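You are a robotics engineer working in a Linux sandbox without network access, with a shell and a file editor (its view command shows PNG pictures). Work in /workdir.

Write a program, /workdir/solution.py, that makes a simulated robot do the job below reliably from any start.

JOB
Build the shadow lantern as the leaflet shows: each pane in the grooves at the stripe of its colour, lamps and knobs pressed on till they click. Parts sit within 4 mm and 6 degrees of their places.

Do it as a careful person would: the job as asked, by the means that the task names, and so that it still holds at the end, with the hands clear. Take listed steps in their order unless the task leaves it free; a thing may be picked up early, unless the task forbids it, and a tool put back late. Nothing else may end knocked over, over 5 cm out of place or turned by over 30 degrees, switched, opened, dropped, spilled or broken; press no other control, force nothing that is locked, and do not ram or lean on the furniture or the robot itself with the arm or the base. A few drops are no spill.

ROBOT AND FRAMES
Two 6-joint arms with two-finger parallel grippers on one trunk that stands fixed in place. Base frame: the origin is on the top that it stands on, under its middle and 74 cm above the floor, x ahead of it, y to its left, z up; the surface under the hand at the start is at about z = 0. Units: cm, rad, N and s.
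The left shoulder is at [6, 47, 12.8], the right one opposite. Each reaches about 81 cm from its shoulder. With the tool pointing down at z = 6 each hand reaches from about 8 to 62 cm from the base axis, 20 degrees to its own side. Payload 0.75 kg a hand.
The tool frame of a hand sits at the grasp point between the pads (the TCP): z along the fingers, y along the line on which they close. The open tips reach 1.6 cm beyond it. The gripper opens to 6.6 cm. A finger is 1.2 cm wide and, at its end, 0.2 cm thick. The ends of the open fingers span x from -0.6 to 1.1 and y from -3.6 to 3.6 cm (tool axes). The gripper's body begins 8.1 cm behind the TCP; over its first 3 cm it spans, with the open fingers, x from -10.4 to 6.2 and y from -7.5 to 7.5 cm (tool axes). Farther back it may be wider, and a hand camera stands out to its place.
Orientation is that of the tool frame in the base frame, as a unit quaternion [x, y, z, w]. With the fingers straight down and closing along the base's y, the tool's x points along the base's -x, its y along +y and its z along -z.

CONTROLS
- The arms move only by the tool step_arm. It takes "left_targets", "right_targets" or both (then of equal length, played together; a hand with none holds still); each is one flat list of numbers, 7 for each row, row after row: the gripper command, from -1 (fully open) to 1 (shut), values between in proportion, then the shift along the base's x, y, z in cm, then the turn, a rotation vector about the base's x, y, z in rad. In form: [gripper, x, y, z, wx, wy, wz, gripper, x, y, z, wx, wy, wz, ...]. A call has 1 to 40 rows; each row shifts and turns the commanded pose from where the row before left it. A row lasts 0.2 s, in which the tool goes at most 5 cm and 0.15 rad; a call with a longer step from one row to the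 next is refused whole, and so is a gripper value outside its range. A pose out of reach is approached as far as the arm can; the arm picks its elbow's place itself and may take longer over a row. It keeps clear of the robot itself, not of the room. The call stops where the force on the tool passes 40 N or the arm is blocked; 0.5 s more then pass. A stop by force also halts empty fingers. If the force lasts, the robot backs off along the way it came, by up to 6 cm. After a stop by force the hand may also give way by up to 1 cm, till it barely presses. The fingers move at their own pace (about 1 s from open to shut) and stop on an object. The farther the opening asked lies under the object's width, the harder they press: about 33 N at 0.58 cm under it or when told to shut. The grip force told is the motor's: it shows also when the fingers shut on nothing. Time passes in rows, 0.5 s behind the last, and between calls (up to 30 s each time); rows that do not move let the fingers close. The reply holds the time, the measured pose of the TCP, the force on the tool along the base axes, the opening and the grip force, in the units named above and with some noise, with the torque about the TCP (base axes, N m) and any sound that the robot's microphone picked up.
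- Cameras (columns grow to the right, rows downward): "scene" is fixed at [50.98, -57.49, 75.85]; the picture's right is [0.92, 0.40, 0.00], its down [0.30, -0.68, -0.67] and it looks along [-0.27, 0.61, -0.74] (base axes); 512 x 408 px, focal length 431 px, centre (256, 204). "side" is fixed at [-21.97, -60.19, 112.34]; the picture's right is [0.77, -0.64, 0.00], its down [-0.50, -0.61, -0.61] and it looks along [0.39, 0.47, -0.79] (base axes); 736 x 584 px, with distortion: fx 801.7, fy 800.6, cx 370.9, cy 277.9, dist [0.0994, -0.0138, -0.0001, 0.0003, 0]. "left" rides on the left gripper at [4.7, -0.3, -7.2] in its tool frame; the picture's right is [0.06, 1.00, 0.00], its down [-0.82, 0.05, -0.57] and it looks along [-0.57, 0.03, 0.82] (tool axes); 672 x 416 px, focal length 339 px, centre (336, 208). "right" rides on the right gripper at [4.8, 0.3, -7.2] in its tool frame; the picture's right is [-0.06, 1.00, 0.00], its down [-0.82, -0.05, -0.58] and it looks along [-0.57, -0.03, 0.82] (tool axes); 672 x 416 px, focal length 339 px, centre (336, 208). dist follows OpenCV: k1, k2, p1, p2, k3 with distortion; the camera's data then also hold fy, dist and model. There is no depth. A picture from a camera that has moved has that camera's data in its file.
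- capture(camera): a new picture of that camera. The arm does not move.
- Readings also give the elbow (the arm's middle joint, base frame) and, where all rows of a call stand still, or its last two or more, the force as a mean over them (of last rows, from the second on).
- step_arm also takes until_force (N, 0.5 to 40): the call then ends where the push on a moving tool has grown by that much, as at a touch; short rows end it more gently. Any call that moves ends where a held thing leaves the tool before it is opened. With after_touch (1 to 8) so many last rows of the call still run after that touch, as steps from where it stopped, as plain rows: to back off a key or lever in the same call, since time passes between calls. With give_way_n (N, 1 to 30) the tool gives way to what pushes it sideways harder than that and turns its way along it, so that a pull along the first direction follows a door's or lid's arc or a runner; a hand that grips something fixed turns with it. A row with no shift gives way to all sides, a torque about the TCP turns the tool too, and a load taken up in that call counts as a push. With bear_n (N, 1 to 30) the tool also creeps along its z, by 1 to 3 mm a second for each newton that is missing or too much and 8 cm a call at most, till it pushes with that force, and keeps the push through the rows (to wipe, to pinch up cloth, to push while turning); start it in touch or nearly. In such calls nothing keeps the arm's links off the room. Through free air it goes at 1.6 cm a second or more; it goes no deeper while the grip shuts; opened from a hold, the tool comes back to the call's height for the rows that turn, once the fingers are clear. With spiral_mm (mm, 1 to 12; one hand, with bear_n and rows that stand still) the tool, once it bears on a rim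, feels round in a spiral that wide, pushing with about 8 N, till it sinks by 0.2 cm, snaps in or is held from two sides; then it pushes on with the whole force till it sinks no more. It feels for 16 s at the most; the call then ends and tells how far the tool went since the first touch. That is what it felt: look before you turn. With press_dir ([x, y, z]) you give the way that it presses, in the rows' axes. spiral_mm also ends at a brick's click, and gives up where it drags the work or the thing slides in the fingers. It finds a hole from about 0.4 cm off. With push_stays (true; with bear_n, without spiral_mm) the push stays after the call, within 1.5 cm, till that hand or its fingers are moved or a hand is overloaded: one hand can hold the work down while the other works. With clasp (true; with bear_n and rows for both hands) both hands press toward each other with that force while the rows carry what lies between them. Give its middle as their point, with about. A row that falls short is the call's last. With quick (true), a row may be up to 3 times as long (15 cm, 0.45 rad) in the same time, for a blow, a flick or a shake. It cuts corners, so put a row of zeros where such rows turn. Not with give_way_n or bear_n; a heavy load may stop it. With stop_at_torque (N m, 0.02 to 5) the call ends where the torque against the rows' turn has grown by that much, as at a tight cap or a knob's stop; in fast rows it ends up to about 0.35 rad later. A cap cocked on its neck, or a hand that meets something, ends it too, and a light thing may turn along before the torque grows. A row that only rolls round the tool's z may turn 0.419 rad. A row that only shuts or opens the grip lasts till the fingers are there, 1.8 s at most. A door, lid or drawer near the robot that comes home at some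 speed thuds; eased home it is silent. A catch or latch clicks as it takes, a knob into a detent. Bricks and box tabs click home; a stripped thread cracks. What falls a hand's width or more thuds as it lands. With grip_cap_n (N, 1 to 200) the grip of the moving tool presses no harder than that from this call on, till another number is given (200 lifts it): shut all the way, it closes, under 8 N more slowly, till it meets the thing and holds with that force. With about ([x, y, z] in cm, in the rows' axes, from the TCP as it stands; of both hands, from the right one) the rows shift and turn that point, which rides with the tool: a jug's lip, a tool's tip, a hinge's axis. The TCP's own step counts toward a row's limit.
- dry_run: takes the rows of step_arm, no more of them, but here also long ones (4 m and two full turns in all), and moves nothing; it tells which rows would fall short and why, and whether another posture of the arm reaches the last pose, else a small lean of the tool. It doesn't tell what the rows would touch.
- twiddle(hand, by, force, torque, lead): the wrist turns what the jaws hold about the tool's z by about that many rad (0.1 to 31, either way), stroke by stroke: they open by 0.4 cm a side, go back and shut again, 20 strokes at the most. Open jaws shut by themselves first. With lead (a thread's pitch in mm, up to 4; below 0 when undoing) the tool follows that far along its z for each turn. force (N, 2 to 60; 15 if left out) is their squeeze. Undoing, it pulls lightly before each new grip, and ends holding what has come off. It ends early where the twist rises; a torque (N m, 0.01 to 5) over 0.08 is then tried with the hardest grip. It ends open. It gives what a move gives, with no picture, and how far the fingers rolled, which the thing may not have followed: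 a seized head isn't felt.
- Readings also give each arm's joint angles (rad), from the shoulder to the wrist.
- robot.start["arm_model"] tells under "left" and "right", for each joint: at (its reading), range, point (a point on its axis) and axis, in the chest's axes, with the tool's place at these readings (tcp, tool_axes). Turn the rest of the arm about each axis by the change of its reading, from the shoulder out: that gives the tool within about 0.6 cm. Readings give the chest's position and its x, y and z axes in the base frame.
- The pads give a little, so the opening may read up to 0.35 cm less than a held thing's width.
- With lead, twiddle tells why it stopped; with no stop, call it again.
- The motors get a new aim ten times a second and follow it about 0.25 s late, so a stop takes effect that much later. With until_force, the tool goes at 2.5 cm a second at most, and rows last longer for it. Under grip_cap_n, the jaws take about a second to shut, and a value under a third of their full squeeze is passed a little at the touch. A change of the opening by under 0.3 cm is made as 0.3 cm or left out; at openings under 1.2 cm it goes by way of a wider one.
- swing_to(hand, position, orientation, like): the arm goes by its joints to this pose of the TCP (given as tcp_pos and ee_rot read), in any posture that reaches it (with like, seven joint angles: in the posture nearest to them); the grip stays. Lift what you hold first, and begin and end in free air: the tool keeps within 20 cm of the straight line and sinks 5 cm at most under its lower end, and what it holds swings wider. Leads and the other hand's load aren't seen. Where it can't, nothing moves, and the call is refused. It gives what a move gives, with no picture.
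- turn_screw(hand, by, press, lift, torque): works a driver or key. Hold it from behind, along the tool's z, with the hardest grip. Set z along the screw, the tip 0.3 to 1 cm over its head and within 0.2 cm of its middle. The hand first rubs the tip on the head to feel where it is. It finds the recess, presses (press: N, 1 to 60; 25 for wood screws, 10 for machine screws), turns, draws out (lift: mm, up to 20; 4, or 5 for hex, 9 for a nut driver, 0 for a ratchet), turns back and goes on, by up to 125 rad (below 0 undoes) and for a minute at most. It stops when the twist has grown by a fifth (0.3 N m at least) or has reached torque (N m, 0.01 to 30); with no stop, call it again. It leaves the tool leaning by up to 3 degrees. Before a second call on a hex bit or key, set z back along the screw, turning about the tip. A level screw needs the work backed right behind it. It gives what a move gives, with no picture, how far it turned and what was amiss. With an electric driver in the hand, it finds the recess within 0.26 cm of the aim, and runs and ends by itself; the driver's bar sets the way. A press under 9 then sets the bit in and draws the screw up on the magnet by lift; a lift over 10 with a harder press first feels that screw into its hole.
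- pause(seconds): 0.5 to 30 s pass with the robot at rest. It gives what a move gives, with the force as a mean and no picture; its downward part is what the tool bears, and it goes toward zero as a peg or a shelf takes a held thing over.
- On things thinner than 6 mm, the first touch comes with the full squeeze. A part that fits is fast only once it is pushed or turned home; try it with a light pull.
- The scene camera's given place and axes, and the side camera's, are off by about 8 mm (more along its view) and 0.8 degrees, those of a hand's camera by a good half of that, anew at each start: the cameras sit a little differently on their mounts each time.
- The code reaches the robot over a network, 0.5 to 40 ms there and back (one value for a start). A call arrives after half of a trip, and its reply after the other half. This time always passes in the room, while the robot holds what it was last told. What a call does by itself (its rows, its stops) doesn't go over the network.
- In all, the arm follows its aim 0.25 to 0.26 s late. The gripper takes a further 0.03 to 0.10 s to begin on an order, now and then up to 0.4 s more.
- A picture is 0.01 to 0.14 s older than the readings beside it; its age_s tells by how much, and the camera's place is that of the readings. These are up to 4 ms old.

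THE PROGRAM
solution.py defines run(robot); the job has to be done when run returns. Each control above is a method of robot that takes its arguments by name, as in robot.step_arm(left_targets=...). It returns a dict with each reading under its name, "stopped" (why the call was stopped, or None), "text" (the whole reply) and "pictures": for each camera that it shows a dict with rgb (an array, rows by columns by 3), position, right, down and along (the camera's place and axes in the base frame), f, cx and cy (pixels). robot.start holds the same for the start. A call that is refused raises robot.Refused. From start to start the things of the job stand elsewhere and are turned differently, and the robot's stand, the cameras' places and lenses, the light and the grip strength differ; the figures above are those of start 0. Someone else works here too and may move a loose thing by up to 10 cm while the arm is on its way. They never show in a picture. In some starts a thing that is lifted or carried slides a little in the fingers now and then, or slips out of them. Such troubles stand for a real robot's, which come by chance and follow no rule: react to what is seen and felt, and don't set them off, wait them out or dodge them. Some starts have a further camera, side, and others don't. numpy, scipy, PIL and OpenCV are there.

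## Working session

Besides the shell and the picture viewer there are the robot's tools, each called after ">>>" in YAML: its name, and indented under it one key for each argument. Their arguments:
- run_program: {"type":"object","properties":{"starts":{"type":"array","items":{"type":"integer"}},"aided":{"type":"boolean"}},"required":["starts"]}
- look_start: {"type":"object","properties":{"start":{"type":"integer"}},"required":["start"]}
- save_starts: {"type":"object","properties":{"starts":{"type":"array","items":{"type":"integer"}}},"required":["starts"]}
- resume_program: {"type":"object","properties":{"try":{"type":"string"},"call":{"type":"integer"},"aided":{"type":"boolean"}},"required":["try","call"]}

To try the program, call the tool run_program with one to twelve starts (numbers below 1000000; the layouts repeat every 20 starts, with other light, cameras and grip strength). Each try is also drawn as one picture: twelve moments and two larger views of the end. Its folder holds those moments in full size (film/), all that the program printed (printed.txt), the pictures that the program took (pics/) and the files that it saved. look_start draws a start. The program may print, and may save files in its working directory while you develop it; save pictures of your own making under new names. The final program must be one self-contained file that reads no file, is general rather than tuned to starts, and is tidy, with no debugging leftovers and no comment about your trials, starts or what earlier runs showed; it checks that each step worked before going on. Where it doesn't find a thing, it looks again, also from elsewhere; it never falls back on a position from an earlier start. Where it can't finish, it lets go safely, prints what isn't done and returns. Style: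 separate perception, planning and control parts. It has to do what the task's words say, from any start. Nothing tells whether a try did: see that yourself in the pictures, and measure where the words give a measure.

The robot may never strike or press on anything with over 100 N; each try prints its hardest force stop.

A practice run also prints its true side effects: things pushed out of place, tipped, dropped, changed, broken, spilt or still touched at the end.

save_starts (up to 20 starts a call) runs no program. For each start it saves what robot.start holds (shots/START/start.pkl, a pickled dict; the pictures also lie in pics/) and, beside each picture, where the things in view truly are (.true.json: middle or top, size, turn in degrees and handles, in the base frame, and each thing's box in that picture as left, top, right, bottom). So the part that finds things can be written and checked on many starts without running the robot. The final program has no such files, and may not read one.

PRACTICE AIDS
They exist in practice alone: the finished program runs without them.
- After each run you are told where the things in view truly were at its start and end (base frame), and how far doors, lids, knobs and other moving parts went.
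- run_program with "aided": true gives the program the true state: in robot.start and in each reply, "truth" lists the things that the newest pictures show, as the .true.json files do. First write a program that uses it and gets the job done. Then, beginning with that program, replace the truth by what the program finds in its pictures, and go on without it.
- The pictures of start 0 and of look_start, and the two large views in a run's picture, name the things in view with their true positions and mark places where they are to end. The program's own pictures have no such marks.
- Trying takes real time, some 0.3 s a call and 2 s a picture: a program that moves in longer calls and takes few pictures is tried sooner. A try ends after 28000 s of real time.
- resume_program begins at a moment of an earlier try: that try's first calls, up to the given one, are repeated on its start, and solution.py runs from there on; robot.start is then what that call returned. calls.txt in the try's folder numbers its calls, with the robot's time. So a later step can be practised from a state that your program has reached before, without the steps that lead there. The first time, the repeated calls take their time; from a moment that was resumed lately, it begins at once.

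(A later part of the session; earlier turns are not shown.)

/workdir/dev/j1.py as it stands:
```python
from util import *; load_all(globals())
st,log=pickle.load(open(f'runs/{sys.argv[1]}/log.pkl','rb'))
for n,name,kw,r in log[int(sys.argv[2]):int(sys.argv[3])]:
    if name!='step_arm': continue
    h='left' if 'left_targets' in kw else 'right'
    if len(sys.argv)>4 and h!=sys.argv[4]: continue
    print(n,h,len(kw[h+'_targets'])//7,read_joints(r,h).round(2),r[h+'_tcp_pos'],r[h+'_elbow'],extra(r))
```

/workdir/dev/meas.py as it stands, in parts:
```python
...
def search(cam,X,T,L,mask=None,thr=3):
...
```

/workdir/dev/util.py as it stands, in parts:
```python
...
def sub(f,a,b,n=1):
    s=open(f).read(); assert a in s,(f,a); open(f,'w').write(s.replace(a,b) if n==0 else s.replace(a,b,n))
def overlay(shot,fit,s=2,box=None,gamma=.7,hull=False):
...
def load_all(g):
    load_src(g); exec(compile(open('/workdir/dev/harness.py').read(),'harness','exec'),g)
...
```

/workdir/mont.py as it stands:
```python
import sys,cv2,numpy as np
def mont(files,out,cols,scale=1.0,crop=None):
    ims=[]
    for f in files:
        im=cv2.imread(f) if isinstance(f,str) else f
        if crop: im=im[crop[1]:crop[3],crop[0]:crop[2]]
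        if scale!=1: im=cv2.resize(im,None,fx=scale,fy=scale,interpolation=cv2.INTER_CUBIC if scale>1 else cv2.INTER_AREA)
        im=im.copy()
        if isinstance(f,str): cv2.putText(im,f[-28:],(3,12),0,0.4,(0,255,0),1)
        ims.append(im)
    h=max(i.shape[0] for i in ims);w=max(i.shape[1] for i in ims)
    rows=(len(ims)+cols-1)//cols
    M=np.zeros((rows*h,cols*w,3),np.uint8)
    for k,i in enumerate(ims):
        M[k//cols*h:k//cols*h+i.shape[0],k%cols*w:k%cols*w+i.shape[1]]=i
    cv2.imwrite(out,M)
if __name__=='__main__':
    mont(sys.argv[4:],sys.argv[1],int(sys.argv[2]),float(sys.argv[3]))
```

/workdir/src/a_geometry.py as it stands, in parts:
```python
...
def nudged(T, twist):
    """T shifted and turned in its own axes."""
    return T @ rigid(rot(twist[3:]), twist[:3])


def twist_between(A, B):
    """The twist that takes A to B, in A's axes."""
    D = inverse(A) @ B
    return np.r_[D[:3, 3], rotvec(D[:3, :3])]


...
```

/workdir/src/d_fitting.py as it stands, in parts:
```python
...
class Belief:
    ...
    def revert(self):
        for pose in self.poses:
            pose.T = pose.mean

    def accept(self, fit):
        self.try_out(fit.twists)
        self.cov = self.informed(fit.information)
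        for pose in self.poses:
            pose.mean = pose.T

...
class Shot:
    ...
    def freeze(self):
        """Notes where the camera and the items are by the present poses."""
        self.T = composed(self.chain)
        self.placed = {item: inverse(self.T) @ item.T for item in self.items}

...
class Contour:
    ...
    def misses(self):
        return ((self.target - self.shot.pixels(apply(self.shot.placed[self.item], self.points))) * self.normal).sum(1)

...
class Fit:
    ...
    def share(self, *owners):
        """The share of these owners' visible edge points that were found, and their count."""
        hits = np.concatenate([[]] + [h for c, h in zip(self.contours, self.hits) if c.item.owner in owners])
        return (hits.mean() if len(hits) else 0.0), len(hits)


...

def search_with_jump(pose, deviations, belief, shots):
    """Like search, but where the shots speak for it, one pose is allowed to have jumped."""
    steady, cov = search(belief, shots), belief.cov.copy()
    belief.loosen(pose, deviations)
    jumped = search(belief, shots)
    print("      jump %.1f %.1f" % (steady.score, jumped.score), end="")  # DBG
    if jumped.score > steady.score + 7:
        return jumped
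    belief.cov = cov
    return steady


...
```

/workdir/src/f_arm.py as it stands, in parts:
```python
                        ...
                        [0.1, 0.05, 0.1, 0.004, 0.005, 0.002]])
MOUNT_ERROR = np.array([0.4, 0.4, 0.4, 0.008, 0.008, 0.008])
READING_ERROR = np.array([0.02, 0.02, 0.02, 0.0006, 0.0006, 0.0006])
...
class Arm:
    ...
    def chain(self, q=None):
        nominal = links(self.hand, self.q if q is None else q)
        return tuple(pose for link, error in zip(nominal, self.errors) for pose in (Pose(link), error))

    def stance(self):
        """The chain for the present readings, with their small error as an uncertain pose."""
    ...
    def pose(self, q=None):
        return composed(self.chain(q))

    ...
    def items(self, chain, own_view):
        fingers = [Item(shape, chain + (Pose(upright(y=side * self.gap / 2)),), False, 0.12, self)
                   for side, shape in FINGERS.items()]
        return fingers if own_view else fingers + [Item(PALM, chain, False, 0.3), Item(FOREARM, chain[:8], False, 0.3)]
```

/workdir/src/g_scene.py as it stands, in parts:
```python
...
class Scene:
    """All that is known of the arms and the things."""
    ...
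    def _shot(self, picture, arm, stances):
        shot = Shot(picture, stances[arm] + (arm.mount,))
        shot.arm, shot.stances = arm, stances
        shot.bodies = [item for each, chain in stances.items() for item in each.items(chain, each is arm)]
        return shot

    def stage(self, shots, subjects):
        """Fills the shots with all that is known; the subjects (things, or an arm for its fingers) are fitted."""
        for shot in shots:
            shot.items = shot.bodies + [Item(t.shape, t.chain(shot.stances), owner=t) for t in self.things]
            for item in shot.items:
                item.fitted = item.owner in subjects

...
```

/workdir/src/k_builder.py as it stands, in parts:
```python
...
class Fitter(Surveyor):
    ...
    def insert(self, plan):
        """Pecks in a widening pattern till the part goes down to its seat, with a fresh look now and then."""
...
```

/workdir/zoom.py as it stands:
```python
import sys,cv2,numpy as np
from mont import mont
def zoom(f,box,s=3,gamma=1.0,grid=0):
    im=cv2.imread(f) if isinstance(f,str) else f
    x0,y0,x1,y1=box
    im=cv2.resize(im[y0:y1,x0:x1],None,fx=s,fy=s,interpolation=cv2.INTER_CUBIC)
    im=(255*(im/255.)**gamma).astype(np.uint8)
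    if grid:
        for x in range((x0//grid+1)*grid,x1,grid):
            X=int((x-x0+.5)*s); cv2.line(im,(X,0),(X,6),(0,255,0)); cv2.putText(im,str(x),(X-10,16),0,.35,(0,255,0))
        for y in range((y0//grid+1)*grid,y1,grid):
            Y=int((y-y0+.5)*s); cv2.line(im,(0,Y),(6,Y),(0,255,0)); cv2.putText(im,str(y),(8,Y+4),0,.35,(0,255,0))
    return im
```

```bash
cd /workdir && ls shots | tr '\n' ' '; ls shots/0 shots/0/pics 2>/dev/null; sed -n 30,60p dev/util.py; cat dev/m_finger.py | head -40
```

```text
0 1 10 11 12 13 14 15 16 17 18 19 2 3 300 301 302 303 304 305 306 307 308 309 310 311 312 313 314 315 316 317 318 319 4 5 6 7 8 9 shots/0:
pics
start.pkl

shots/0/pics:
000_left.json
000_left.png
000_left.true.json
000_right.json
000_right.png
000_right.true.json
000_scene.json
000_scene.png
000_scene.true.json
000_side.json
000_side.png
000_side.true.json
        s.files=sorted(f for f in glob.glob(s.dir+'/pics/*.png') if not os.path.basename(f).startswith('000_'))
        caps=[i for i,e in enumerate(s.log) if e[1]=='capture']; s.file=dict(zip(caps,s.files[len(s.files)-len(caps):])); s.truth=s.start.get('truth')
    def nextcap(s):
        while s.log[s.k][1]!='capture': s.k+=1
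    def step_arm(s,**kw):
        if s.exact: s.k+=1; return s.log[s.k-1][3]
        j=s.k
        while j<len(s.log) and s.log[j][1]!='capture': j+=1
        while s.log[j-1][1]=='capture': j-=1
        return s.log[j-1][3]
    def capture(s,camera):
        s.nextcap(); rep=s.log[s.k][3]; assert camera in rep['pictures'],('camera differs',s.k)
        p=dict(rep['pictures'][camera]); p['rgb']=cv2.imread(s.file[s.k])[...,::-1]; s.k+=1; s.lastfile=s.file[s.k-1]
        return dict(rep,pictures={camera:p})
def load_all(g):
    load_src(g); exec(compile(open('/workdir/dev/harness.py').read(),'harness','exec'),g)
def plot(panels,out='v/a.png',cols=3,W=440,H=340):
    """panels: list of (title,[(x,y,line),...])"""
    ims=[]; C=[(0,0,220),(220,0,0),(0,150,0),(0,150,220),(200,0,200),(0,0,0),(150,150,0)]
    for title,series in panels:
        im=np.full((H,W,3),255,np.uint8); X=np.concatenate([np.ravel(s[0]) for s in series]); Y=np.concatenate([np.ravel(s[1]) for s in series])
        lo=np.array([X.min(),Y.min()],float); hi=np.array([X.max(),Y.max()],float); m=(hi-lo)*.04+1e-9; lo-=m; hi+=m
        f=lambda x,y:(int(40+(x-lo[0])/(hi[0]-lo[0])*(W-45)),int(H-20-(y-lo[1])/(hi[1]-lo[1])*(H-35)))
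        for k in (0,1):
            st=10**np.floor(np.log10((hi[k]-lo[k])/2.5)); st*=1 if (hi[k]-lo[k])/st<10 else 2 if (hi[k]-lo[k])/st<18 else 5
            for v in np.arange(np.ceil(lo[k]/st),hi[k]/st)*st:
                a,b=(f(v,lo[1]),f(v,hi[1])) if k==0 else (f(lo[0],v),f(hi[0],v)); cv2.line(im,a,b,(225,225,225))
                cv2.putText(im,'%g'%round(v,6),(a[0]-10,H-5) if k==0 else (0,a[1]+4),0,.38,(0,0,0))
        for s,c in zip(series,C*9):
            P=[f(x,y) for x,y in zip(np.ravel(s[0]),np.ravel(s[1]))]
            for p in P: cv2.circle(im,p,2,c,-1)
import sys; sys.path[:0]=['dev','.']
from meas import *; from mont import mont
import meas
np.set_printoptions(linewidth=200,suppress=True,precision=3)
M={}
for h in('left','right'):
    Ps=[];Rs=[]
    for s in range(20):
        st=pickle.load(open(f'shots/{s}/start.pkl','rb')); p=st['pictures'][h]; R=Rot.from_quat(st[h+'_ee_rot']).as_matrix()
        Ps.append(R.T@(p['position']-np.array(st[h+'_tcp_pos']))); Rs.append(R.T@np.array([p['right'],p['down'],p['along']]).T)
    M[h]=(np.mean(Ps,0),Rot.from_matrix(Rs).mean().as_matrix()); print(h,M[h][0],np.std(Ps,0),Rot.from_matrix(M[h][1]).as_quat().round(5).tolist(),np.degrees((Rot.from_matrix(Rs)*Rot.from_matrix(M[h][1]).inv()).as_rotvec()).std(0))
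def fing(P,g):
    L=[]
    for s in(1,-1):
        y=g/2
        L+=[seg((P['xa'],s*(y+P['ya']),P['za']),(P['xb'],s*(y+P['ya']),P['zb']),10,.15),
            seg((P['xb'],s*(y+P['ya']),P['zb']),(P['xc'],s*(y+P['yc']),-3),30,.03),
            seg((P['xa'],s*(y+P['yd']),P['za']),(P['xe'],s*(y+P['ye']),-1),30,.05)]
    return cat(L)
P=dict(xa=.6,xb=-.6,za=1.6,zb=1.6,ya=0,xc=-.8,yc=.2,yd=.15,xe=1.1,ye=1.8)
groups=[]
def mk(f,h):
    c=Cam(f); c.p0,c.R0=M[h]; c.fingers=lambda:np.zeros(c.img.shape[:2],np.uint8); return c
d='runs/005_start4/pics/'
G=[([mk(d+n+'_right.png','right') for n in('038','024','026','028','031')],[6.6,4.95,3.3,1.98,1.32])]
c=G[0][0][0]
# hand-picked start
pts={'038':[(229,138.5),(235.5,168),(459,125),(454,155.5)]}
def r0(x):
    X=np.array([(.6,-3.3,1.6),(-.6,-3.3,1.6),(.6,3.3,1.6),(-.6,3.3,1.6)])
    return np.r_[(c.proj(X,x)-pts['038']).ravel(),x[3:]*60]
r=least_squares(r0,np.zeros(6)); print(r.x,r.fun)
for k in G[0][0]: k.d=r.x.copy()
def joint(G,free,Ls):
    for L in Ls:
        S=[[search(c,*fing(P,g),L,None,6) for c,g in zip(*gr)] for gr in G]; nf=len(free)
        def res(x):
            Q=dict(P); Q.update(zip(free,x[:nf])); out=[]
            for k,gr in enumerate(G):
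                dd=x[nf+6*k:nf+6*k+6]; out.append(dd/np.repeat([.3,.005],3))
```

```bash
cd /workdir && cat > dev/f1.py <<'E'
from util import *
load_all(globals())
class R: pass
ims=[]; show=sys.argv[1:]
for d in sorted(glob.glob('shots/*'),key=lambda d:int(d[6:])):
    r=R(); r.start=pickle.load(open(d+'/start.pkl','rb')); sc=Scene(r); line=d[6:]
    for h,arm in sc.arms.items():
        shot=sc._shot(r.start['pictures'][h],arm,{a:a.stance() for a in sc.arms.values()})
        sc.stage([shot],[arm]); fit=search(sc.belief,[shot]); sc.belief.accept(fit); shot.freeze()
        t=twist_between(arm.nominal_mount,arm.mount.T)
        mis=np.concatenate([c.misses()[c.quality>0] for c in fit.contours])
        line+=f"  {h[0]} f{arm.lens['f']:.0f} {fit.share(arm)[0]:.2f} st{fit.strain:4.1f} rms{np.sqrt(np.mean(mis.clip(-2,2)**2)):.2f} {np.round(t[:3],2)} {np.round(np.degrees(t[3:]),1)}"
        if d[6:]+h[0] in show: ims.append(overlay(shot,fit,2,(60,90,620,330)))
    if not show or any(s[:-1]==d[6:] for s in show): print(re.sub(' +',' ',line))
if ims: cv2.imwrite('v/a.png',np.vstack(ims))
E
export OMP_NUM_THREADS=1 OPENBLAS_NUM_THREADS=1; python3 dev/f1.py
```

```text
0 l f339 0.96 st 4.5 rms0.37 [-0.24 -0.03 0.48] [ 0.5 -0.2 0.6] r f339 0.96 st 5.9 rms0.30 [ 0.31 0.49 -0.04] [0.2 0.4 0.8]
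1 l f339 0.96 st 3.3 rms0.39 [ 0.28 -0.49 0.05] [ 0.2 0.3 -0.4] r f339 0.93 st 2.9 rms0.31 [ 0.4 -0.08 -0.3 ] [ 0.5 0.1 -0. ]
2 l f339 0.96 st 2.9 rms0.41 [-0.36 -0.42 -0.24] [ 0.2 0. -0.3] r f339 0.94 st 4.6 rms0.51 [-0.05 0.07 0.75] [ 0.5 -0.1 0. ]
3 l f339 0.96 st 1.4 rms0.39 [-0.15 -0.08 0.25] [ 0.3 -0.1 0.3] r f339 0.86 st 7.6 rms0.64 [-0.3 0.23 0.91] [ 0.1 -0.4 -0.4]
4 l f339 1.00 st 4.2 rms0.18 [ 0.36 -0.03 -0.72] [ 0.2 -0.1 -0.1] r f339 0.87 st 2.3 rms0.41 [-0.32 0.39 -0.24] [0.2 0.2 0.1]
5 l f339 0.96 st 3.1 rms0.41 [0.12 0.36 0.37] [-0.3 0.1 0.4] r f339 0.96 st 0.5 rms0.36 [ 0.12 -0.09 0.05] [ 0.2 0.1 -0.1]
6 l f339 0.97 st 2.3 rms0.33 [-0.15 -0.3 -0.13] [ 0.3 0.2 -0.4] r f339 0.60 st 7.5 rms0.95 [-0.3 0.34 0.9 ] [ 0.1 0.1 -0.5]
7 l f339 0.91 st 5.3 rms0.46 [0. 0.31 0.33] [0.1 0.1 0.9] r f339 0.95 st 2.5 rms0.48 [-0.38 -0.33 -0.04] [ 0.3 -0.2 0.1]
8 l f339 0.95 st 3.5 rms0.37 [-0.32 0.45 -0.03] [0.5 0.3 0.1] r f339 0.98 st 5.2 rms0.18 [ 0.19 -0.79 0.16] [ 0.3 0.1 -0.3]
9 l f339 0.99 st 1.4 rms0.28 [-0.18 0.33 -0.12] [0.2 0.2 0. ] r f339 0.97 st 3.4 rms0.40 [ 0.4 -0.07 0.46] [ 0.3 -0.4 0.1]
10 l f339 0.88 st 2.1 rms0.54 [ 0.31 -0.03 0.1 ] [0.4 0.2 0.3] r f339 0.99 st 2.2 rms0.26 [-0.02 0.02 0.37] [ 0.2 -0.3 -0.4]
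11 l f339 0.96 st 2.1 rms0.37 [ 0. 0.11 -0.43] [0.3 0.3 0.2] r f339 0.91 st 2.4 rms0.57 [0.09 0.08 0.49] [ 0.3 -0.3 0.2]
12 l f339 0.99 st 0.5 rms0.19 [ 0.16 -0.19 -0.04] [0. 0. 0.2] r f339 0.91 st 2.2 rms0.46 [-0.13 0.37 -0.13] [ 0.4 -0.2 -0.3]
13 l f339 0.96 st 1.2 rms0.20 [0.3 0.2 0.23] [-0. -0. 0.1] r f339 0.97 st 2.8 rms0.38 [-0.03 -0.47 0.37] [-0.1 -0.2 -0.3]
14 l f339 1.00 st 1.5 rms0.21 [ 0.1 -0.16 -0.26] [0.2 0.4 0.1] r f339 0.95 st 1.2 rms0.30 [-0.27 0.02 0.12] [ 0.3 -0.2 0.1]
15 l f339 0.97 st 4.7 rms0.34 [ 0.06 -0.45 0.69] [-0.1 -0.1 -0.3] r f339 0.97 st 7.6 rms0.30 [0.06 0.28 0.99] [ 0.4 -0.1 0.1]
16 l f339 0.85 st 3.4 rms0.30 [ 0.47 -0.13 -0.43] [-0.1 0.4 0.1] r f339 0.78 st 4.2 rms0.11 [ 0.03 -0.34 -0.47] [ 0. 0.1 -0.7]
17 l f339 0.94 st 3.8 rms0.19 [-0.21 -0.49 -0.45] [0.3 0.2 0.1] r f339 0.93 st 4.0 rms0.11 [0.3 0.05 0.55] [0.5 0.2 0.2]
18 l f339 0.90 st 5.5 rms0.55 [-0.08 -0.47 -0.67] [ 0.5 -0.2 -0.1] r f339 0.98 st10.2 rms0.31 [-0.24 -0.65 -0.98] [-0.1 -0.3 -0.4]
19 l f339 0.96 st 3.4 rms0.36 [-0.35 0.06 -0.49] [0.4 0.2 0.1] r f339 0.86 st 6.3 rms0.79 [ 0.08 -0.24 0.45] [ 0.8 0.2 -0.4]
300 l f339 0.47 st10.4 rms1.34 [-0.67 0.48 0.8 ] [-0.3 -0.6 -0.3] r f339 0.96 st 4.2 rms0.45 [0.53 0.27 0.4 ] [ 0.5 0. -0.1]
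301 l f339 0.99 st 0.7 rms0.30 [-0.04 -0.2 -0.04] [ 0.2 0.2 -0.1] r f339 0.95 st 9.6 rms0.40 [-0.31 -0.21 -1.17] [ 0.1 -0.2 0.1]
302 l f339 0.96 st 8.0 rms0.44 [-0.58 0.16 -0.9 ] [ 0.1 0. -0.3] r f339 0.94 st 3.8 rms0.35 [-0.07 -0.08 -0.64] [0.4 0.3 0.2]
303 l f339 0.98 st 5.2 rms0.35 [-0.14 -0.31 0.67] [-0.6 0.1 0.1] r f339 0.88 st11.4 rms0.47 [ 0.12 -0.3 -1.28] [ 0.2 -0.2 0.1]
304 l f339 0.98 st10.5 rms0.29 [-0.51 -0.5 -0.93] [0.2 0.5 0.3] r f339 0.97 st 2.2 rms0.24 [-0.33 -0.07 0.27] [ 0.1 -0.1 -0.4]
305 l f339 1.00 st 3.1 rms0.20 [ 0.13 0.56 -0.18] [-0.3 0.2 0.2] r f339 0.98 st 1.6 rms0.19 [ 0.25 0.35 -0.26] [-0.1 -0.1 0.1]
306 l f339 1.00 st 8.7 rms0.16 [-0.17 0.18 1.05] [ 0.5 -0.2 -0.1] r f339 0.99 st 0.5 rms0.14 [ 0.09 -0.07 -0.07] [ 0.2 -0.1 0.2]
307 l f339 0.98 st 2.1 rms0.19 [ 0.34 -0.16 0.34] [ 0.2 0.3 -0.1] r f339 0.96 st 2.3 rms0.16 [ 0.09 -0.1 0.57] [0.1 0.1 0.1]
308 l f339 0.93 st 3.3 rms0.42 [0.19 0.03 0.63] [ 0.1 0.1 -0.3] r f339 0.95 st 3.0 rms0.40 [-0.24 -0.53 0.05] [0.2 0.2 0.4]
309 l f339 0.98 st 4.3 rms0.35 [ 0.34 0.34 -0.61] [ 0.1 0.1 -0.3] r f339 0.90 st 2.9 rms0.33 [-0.07 -0.03 0.23] [ 0.5 -0. 0.6]
310 l f339 0.98 st 4.3 rms0.23 [ 0.13 -0.03 -0.44] [0.2 0.3 0.7] r f339 0.95 st 4.6 rms0.41 [ 0.27 -0.25 -0.76] [ 0.1 0.1 -0. ]
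311 l f339 0.98 st 6.8 rms0.36 [ 0.35 -0.17 0.8 ] [ 0.2 0.4 -0.4] r f339 0.90 st 4.7 rms0.48 [0.54 0.06 0.48] [-0.1 0.3 -0.4]
312 l f339 0.97 st 2.7 rms0.39 [ 0. -0.03 -0.34] [ 0.4 0.5 -0.2] r f339 0.65 st 7.5 rms0.73 [-0.28 -0.68 0.76] [ 0. -0.1 -0.3]
313 l f339 1.00 st 2.3 rms0.22 [-0.3 0.18 -0.27] [ 0.1 0.2 -0.4] r f339 0.91 st 1.0 rms0.30 [-0.06 -0.05 0.35] [ 0. -0.2 -0.1]
314 l f339 0.97 st 2.3 rms0.43 [ 0.14 -0.16 -0.2 ] [-0.1 0.3 -0.5] r f339 0.92 st 4.0 rms0.38 [-0.16 -0.42 -0.12] [ 0.6 -0.5 0.1]
315 l f339 0.96 st 4.9 rms0.34 [-0.02 0.28 -0.61] [-0.5 -0.4 -0.1] r f339 0.92 st 1.5 rms0.47 [-0.36 -0.16 -0.18] [ 0.1 -0.1 0.2]
316 l f339 0.99 st 1.6 rms0.31 [-0.13 -0.03 0.35] [0.1 0.3 0.2] r f339 0.91 st 1.0 rms0.32 [-0.06 -0.33 0.11] [ 0. -0.2 -0. ]
317 l f339 0.86 st 3.7 rms0.39 [ 0.06 -0.14 -0.18] [0.1 0.4 0.7] r f339 0.88 st 0.4 rms0.38 [-0.14 -0.05 0.05] [ 0.1 0.2 -0. ]
318 l f339 0.94 st 0.6 rms0.38 [ 0.2 -0.14 -0.13] [ 0.1 -0. -0.1] r f339 0.87 st 1.7 rms0.63 [-0.24 -0.03 0.19] [ 0.5 -0. -0.1]
319 l f339 0.93 st 6.2 rms0.57 [ 0.19 -0.3 0.74] [0.4 0.5 0.1] r f339 0.96 st 7.0 rms0.34 [ 0.5 0.11 -0.91] [ 0.1 -0.2 -0. ]
```

```bash
cd /workdir && export OMP_NUM_THREADS=1 OPENBLAS_NUM_THREADS=1; python3 dev/f1.py 300l 312r 303r >/dev/null
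```

```text
(no output)
```

View /workdir/v/a.png

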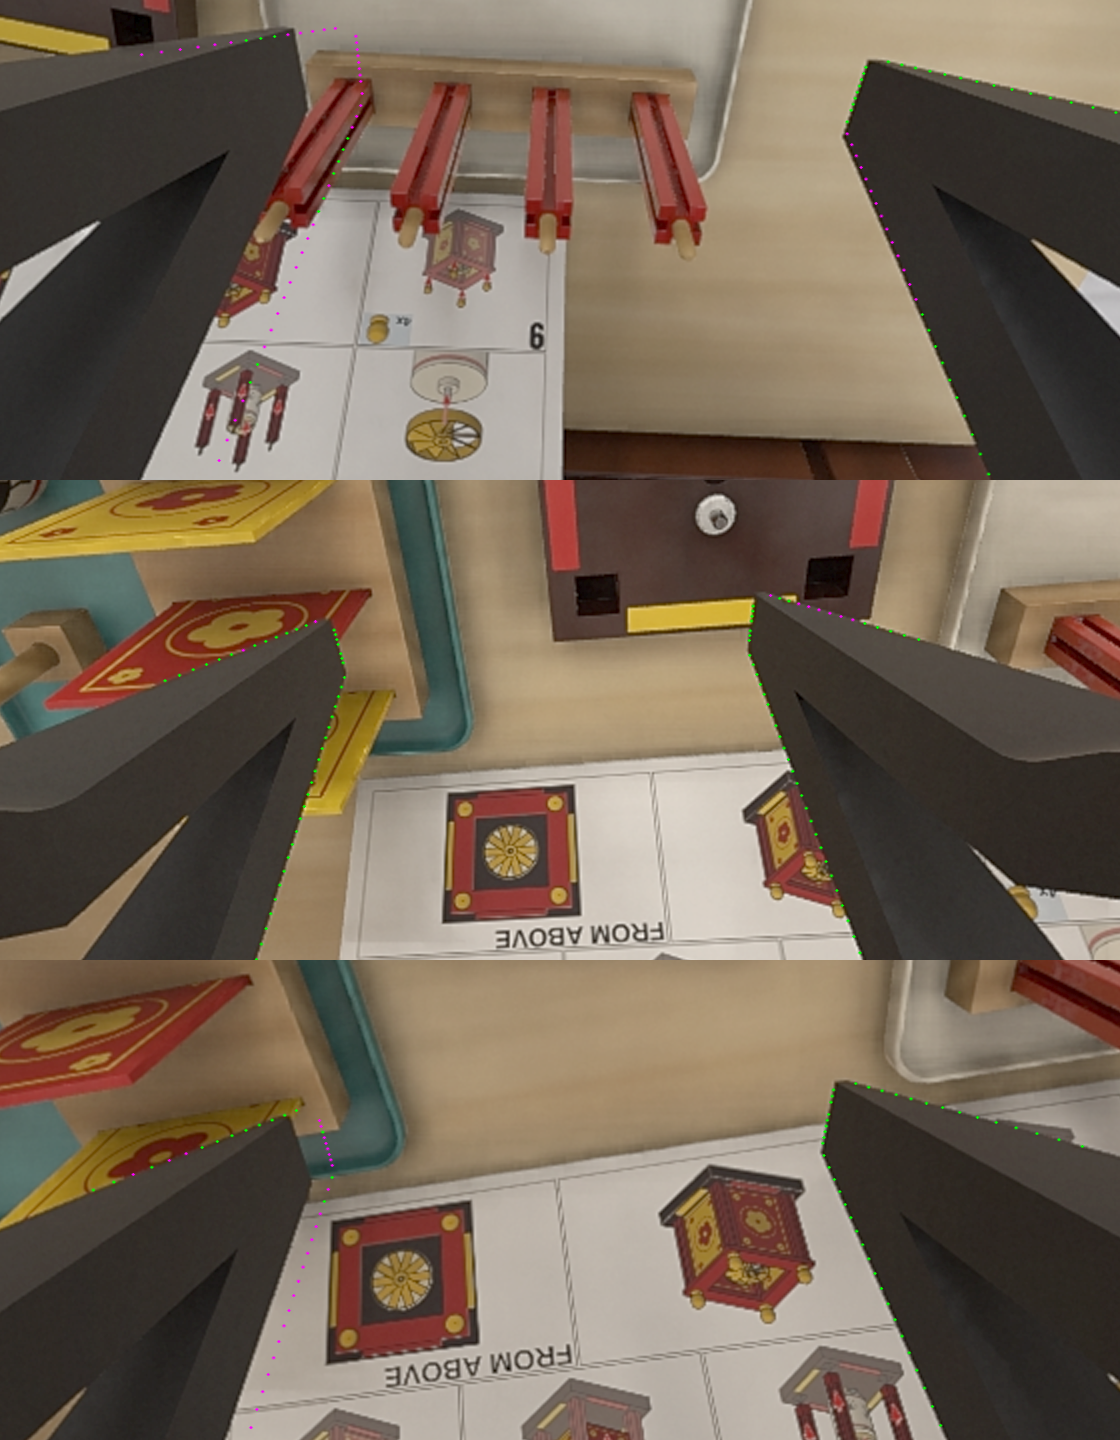

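```bash
cd /workdir && export OMP_NUM_THREADS=1 OPENBLAS_NUM_THREADS=1; python3 - <<'E'
import sys; sys.path.insert(0,'dev')
from util import sub
sub('src/d_fitting.py','''def search_with_jump(''','''def search_from(pose, twists, belief, shots):
    """Like search, but begun anew with one pose moved by each of these twists; the best beginning stays."""
    results = []
    for T in [nudged(pose.mean, twist) for twist in twists]:
        pose.T = pose.mean = T
        results.append((search(belief, shots), T))
    fit, pose.mean = max(results, key=lambda result: result[0].score)
    belief.revert()
    return fit


def search_with_jump(''')
sub('src/f_arm.py','MOUNT_ERROR = np.array([0.4, 0.4, 0.4, 0.008, 0.008, 0.008])','MOUNT_ERROR = np.array([0.4, 0.4, 0.6, 0.008, 0.008, 0.008])\nMOUNT_DEPTHS = np.outer(np.linspace(-2.4, 2.4, 7), np.eye(6)[2])')
sub('dev/f1.py','fit=search(sc.belief,[shot])','fit=search_from(arm.mount,MOUNT_DEPTHS,sc.belief,[shot])')
sub('dev/f1.py',"        if d[6:]+h[0] in show","        ALL.append((d[6:],h,t,[(c.item.chain[-1].T[1,3]>0,c.index,c.misses(),c.quality) for c in fit.contours]))\n        if d[6:]+h[0] in show")
sub('dev/f1.py',"ims=[];","ALL=[]; ims=[];")
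open('dev/f1.py','a').write('''
for h in ('left','right'):
    T=np.array([t for _,hh,t,_ in ALL if hh==h]); print(h,'mean',T.mean(0)*[1,1,1,57,57,57],'std',T.std(0)*[1,1,1,57,57,57])
    for side in (0,1):
        r={}
        for _,hh,_,cs in ALL:
            for s,idx,m,q in cs:
                if hh==h and s==side:
                    for i,x,w in zip(idx,m,q):
                        if w>.3 and abs(x)<2: r.setdefault(i,[]).append(x)
        print(' ',side,' '.join('%.1f'%np.mean(r[i]) for i in sorted(r)))
''')
E
time python3 dev/f1.py | awk 'NR>40 || /^(3|6|16|19|300|303|312|318|319) /'
```

```text
3 l f339 0.96 st 1.1 rms0.39 [-0.15 -0.08 0.25] [ 0.3 -0.1 0.3] r f339 0.86 st 2.4 rms0.66 [-0.31 0.23 0.92] [ 0.1 -0.4 -0.4]
6 l f339 0.97 st 2.2 rms0.32 [-0.15 -0.3 -0.13] [ 0.3 0.2 -0.4] r f339 0.97 st 0.6 rms0.40 [-0.09 0.13 1.46] [0.1 0.2 0.2]
16 l f339 0.85 st 2.6 rms0.30 [ 0.47 -0.13 -0.43] [-0.1 0.4 0.1] r f339 0.78 st 3.1 rms0.11 [ 0.03 -0.34 -0.47] [ 0. 0.1 -0.7]
19 l f339 0.96 st 2.2 rms0.29 [-0.35 0.06 -0.49] [0.5 0.2 0.1] r f339 0.88 st 5.3 rms0.78 [ 0.09 -0.24 0.45] [ 0.9 0.2 -0.4]
300 l f339 0.92 st 1.7 rms0.46 [-0.34 0.26 1.72] [ 0.1 -0.2 0.3] r f339 0.96 st 3.7 rms0.45 [0.53 0.27 0.41] [ 0.5 0. -0.1]
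303 l f339 0.98 st 2.5 rms0.35 [-0.14 -0.31 0.67] [-0.6 0.1 0.1] r f339 0.88 st 1.8 rms0.45 [ 0.12 -0.29 -1.29] [ 0.2 -0.2 0.1]
312 l f339 0.97 st 2.3 rms0.40 [ 0. -0.03 -0.34] [ 0.4 0.5 -0.2] r f339 0.93 st 6.3 rms0.40 [-0.06 -0.82 1.16] [-0.1 -0.5 0.3]
318 l f339 0.94 st 0.6 rms0.38 [ 0.2 -0.14 -0.13] [ 0.2 -0. -0.1] r f339 0.87 st 1.5 rms0.63 [-0.24 -0.03 0.19] [ 0.5 -0. -0.1]
319 l f339 0.93 st 2.8 rms0.57 [ 0.19 -0.3 0.74] [0.4 0.5 0.1] r f339 0.96 st 1.9 rms0.34 [ 0.5 0.11 -0.91] [ 0.1 -0.1 -0. ]
left mean [-0.001 -0.04  -0.002  0.139  0.143  0.04 ] std [0.255 0.276 0.556 0.25  0.208 0.328]
  0 -0.1 0.0 0.0 -0.0 -0.1 -0.1 -0.2 -0.2 -0.2 -0.3 -0.3 -0.3 -0.2 -0.2 -0.2 -0.1 -0.1 -0.1 -0.2 -0.1 -0.1 -0.1 -0.1 -0.0 -0.1 -0.0 -0.0 -0.0 -0.0 0.0 -0.0 0.0 0.0 0.0 0.0 -0.4 -0.3 -0.3 -0.2 -0.2 -0.2 -0.2 -0.1 -0.0 -0.1 -0.0 -0.0 0.1 0.2
  1 -0.0 0.0 0.0 0.0 0.0 0.0 0.0 0.0 0.0 0.0 -0.0 -0.0 -0.0 -0.0 0.0 0.0 0.0 0.0 0.1 0.1 0.1 0.1 0.1 0.1 0.1 0.2 0.2 0.2 0.1 0.2 0.2 0.2 0.2 0.2 0.2 0.0 0.0 0.0 0.0 0.1 0.1 0.1 0.1 0.2 0.2 0.2 0.2 0.2 0.3
right mean [ 0.01  -0.091  0.085  0.218 -0.056 -0.008] std [0.255 0.301 0.596 0.211 0.216 0.283]
  0 -0.0 -0.0 -0.0 -0.0 -0.0 -0.0 -0.0 -0.0 0.0 0.0 -0.1 -0.1 -0.1 -0.1 -0.0 -0.1 0.0 -0.2 -0.1 0.0 0.0 0.0 0.1 0.1 0.1 0.1 0.2 0.1 0.2 0.2 0.1 0.1 0.1 0.2 0.2 -0.0 -0.1 0.0 -0.0 0.1 -0.0 -0.1 -0.1 0.0 0.0 0.2 0.1 0.3 0.2
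  1 0.0 0.1 0.0 -0.0 -0.0 -0.1 -0.1 -0.2 -0.2 -0.2 -0.2 -0.2 -0.2 -0.1 -0.1 -0.1 -0.1 -0.1 -0.1 -0.1 -0.1 -0.1 -0.1 -0.1 -0.0 -0.0 -0.0 -0.0 0.0 -0.0 0.0 0.0 0.0 0.1 0.1 -0.3 -0.2 -0.2 -0.2 -0.2 -0.1 -0.1 -0.1 -0.0 0.0 -0.0 -0.1 0.1 0.1
real	0m22.771s
user	0m22.689s
sys	0m1.316s
```

```bash
cd /workdir && export OMP_NUM_THREADS=1 OPENBLAS_NUM_THREADS=1; cat >> dev/f1.py <<'E'
for n,h,t,cs in ALL:
    if n+h[0] in show:
        for s,idx,m,q in cs: print(n,h,s,' '.join('%.1f'%x for x in m[::2]))
E
python3 dev/f1.py 19r 3r 318r 319l | tail -n 8
```

```text
3 right True 3.3 -2.9 0.0 1.7 -0.2 -0.1 0.1 0.0 0.0 -0.0 -0.2 0.1 0.1 0.1 0.0 -0.0 0.0 0.0 3.4 -0.5 -0.3 -0.2 0.2 0.2 0.5
3 right False 0.0 -0.0 -0.0 0.0 0.0 -0.3 -0.2 -0.2 -0.0 -1.4 0.0 0.1 0.1 0.1 0.0 0.0 0.1 -0.1 -0.0 0.7 0.0 1.0 -2.0 0.9
19 right True 0.1 0.1 -0.0 -0.0 -0.0 -0.4 -0.0 -0.2 -0.1 -0.1 0.1 0.1 0.5 0.2 0.6 0.7 0.8 -0.2 -0.0 0.1 0.1 0.2 0.2 0.3
19 right False -0.2 0.1 -0.2 -0.2 0.3 0.8 0.9 0.8 0.7 0.9 0.9 0.9 0.9 0.8 0.8 0.8 0.7 4.2 1.3 1.5 1.5 1.7 1.5 1.5
318 right True 0.1 0.0 -0.1 -0.2 -0.2 -0.5 -0.0 -0.2 -0.1 -1.9 -0.2 0.1 0.1 0.1 -0.1 0.1 0.2 -0.2 -0.2 -0.1 -0.0 -0.1 0.1 0.3
318 right False 0.1 -0.6 -0.1 -0.0 0.1 -0.6 -0.1 -2.1 -3.7 0.1 -0.0 0.0 -0.1 0.1 0.1 0.1 0.2 -0.0 -0.0 -0.1 -1.4 0.0 0.1 0.3
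319 left True 0.0 -0.0 0.0 0.0 0.1 -0.1 -0.1 -0.0 0.0 0.1 0.1 0.2 -4.0 -2.2 0.1 0.5 0.3 0.1 0.0 0.0 0.0 0.1 0.2 0.2
319 left False 0.0 -0.1 -0.2 -0.1 -0.7 -0.4 -0.3 -0.2 -0.1 -0.3 -0.3 -0.2 -0.1 -0.1 -0.2 -1.7 -0.1 3.5 -1.0 -0.0 -1.0 -0.3 -0.1 -0.1
```

```bash
cd /workdir && python3 dev/j1.py 027_start300 519 524 left | cut -c1-200; python3 dev/j1.py 027_start300 544 550 left | cut -c1-200; python3 - <<'E'
import pickle
st=pickle.load(open('/workdir/shots/300/start.pkl','rb'))
print([j['range'] for j in st['arm_model']['left']['joints']] if 'joints' in st['arm_model']['left'] else st['arm_model']['left'])
E
```

```text
520 left 23 [-0.73 -0.57  2.66 -0.28  0.55  0.51] [22.45, 28.41, 9.23] [-2.28, 54.5, 41.3] []
521 left 1 [-0.73 -0.57  2.66 -0.27  0.55  0.51] [22.45, 28.41, 9.23] [-2.28, 54.5, 41.3] []
523 left 9 [-0.75 -0.38  2.69 -0.38  0.37  0.63] [23.05, 27.29, 5.34] [1.81, 50.89, 42.81] []
524 left 5 [-0.75 -0.38  2.69 -0.38  0.37  0.63] [23.06, 27.27, 5.35] [1.81, 50.89, 42.81] []
545 left 9 [-0.99 -0.37  2.62 -0.46  0.45  0.79] [17.74, 22.06, 6.76] [3.2, 51.3, 42.91] []
547 left 26 [-1.09  0.74  0.67 -0.1   1.24  0.16] [33.95, -10.13, 18.33] [17.4, 25.29, 30.99] []
549 left 5 [-1.09  0.72  0.72 -0.05  1.21  0.13] [34.28, -9.73, 18.05] [17.11, 25.48, 31.6] []
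{'at': [0.86132, 0.01902, 0.0, 1.34547, 0.00017, 1.79071, 0.85783], 'range': [[-3.05433, 3.05433], [-1.81514, 1.22173], [0.0, 0.0], [0.03491, 3.10669], [-3.05433, 3.05433], [-1.8326, 2.19911], [-3.05433, 3.05433]], 'point': [[6.0, 47.0, -4.8], [6.0, 47.0, 0.0], [6.0, 47.0, 0.0], [10.25, 42.05, 29.89], [23.0, 27.2, 33.98], [29.38, 19.77, 36.03], [29.28, 19.88, 25.56]], 'axis': [[0.0, 0.0, -1.0], [0.7587, 0.6514, 0.0], [0.0, 0.0, 0.0], [0.7587, 0.6514, 0.0], [-0.6376, 0.7426, -0.2048], [0.7587, 0.6514, -0.0001], [0.009, -0.0103, 0.9999]], 'slides': [False, False, False, False, False, False, False], 'tcp': [29.21, 19.98, 16.06], 'tool_axes': [[-1.0, 0.0027, 0.0082], [0.0028, 0.9999, 0.0103], [-0.0082, 0.0103, -0.9999]]}
```

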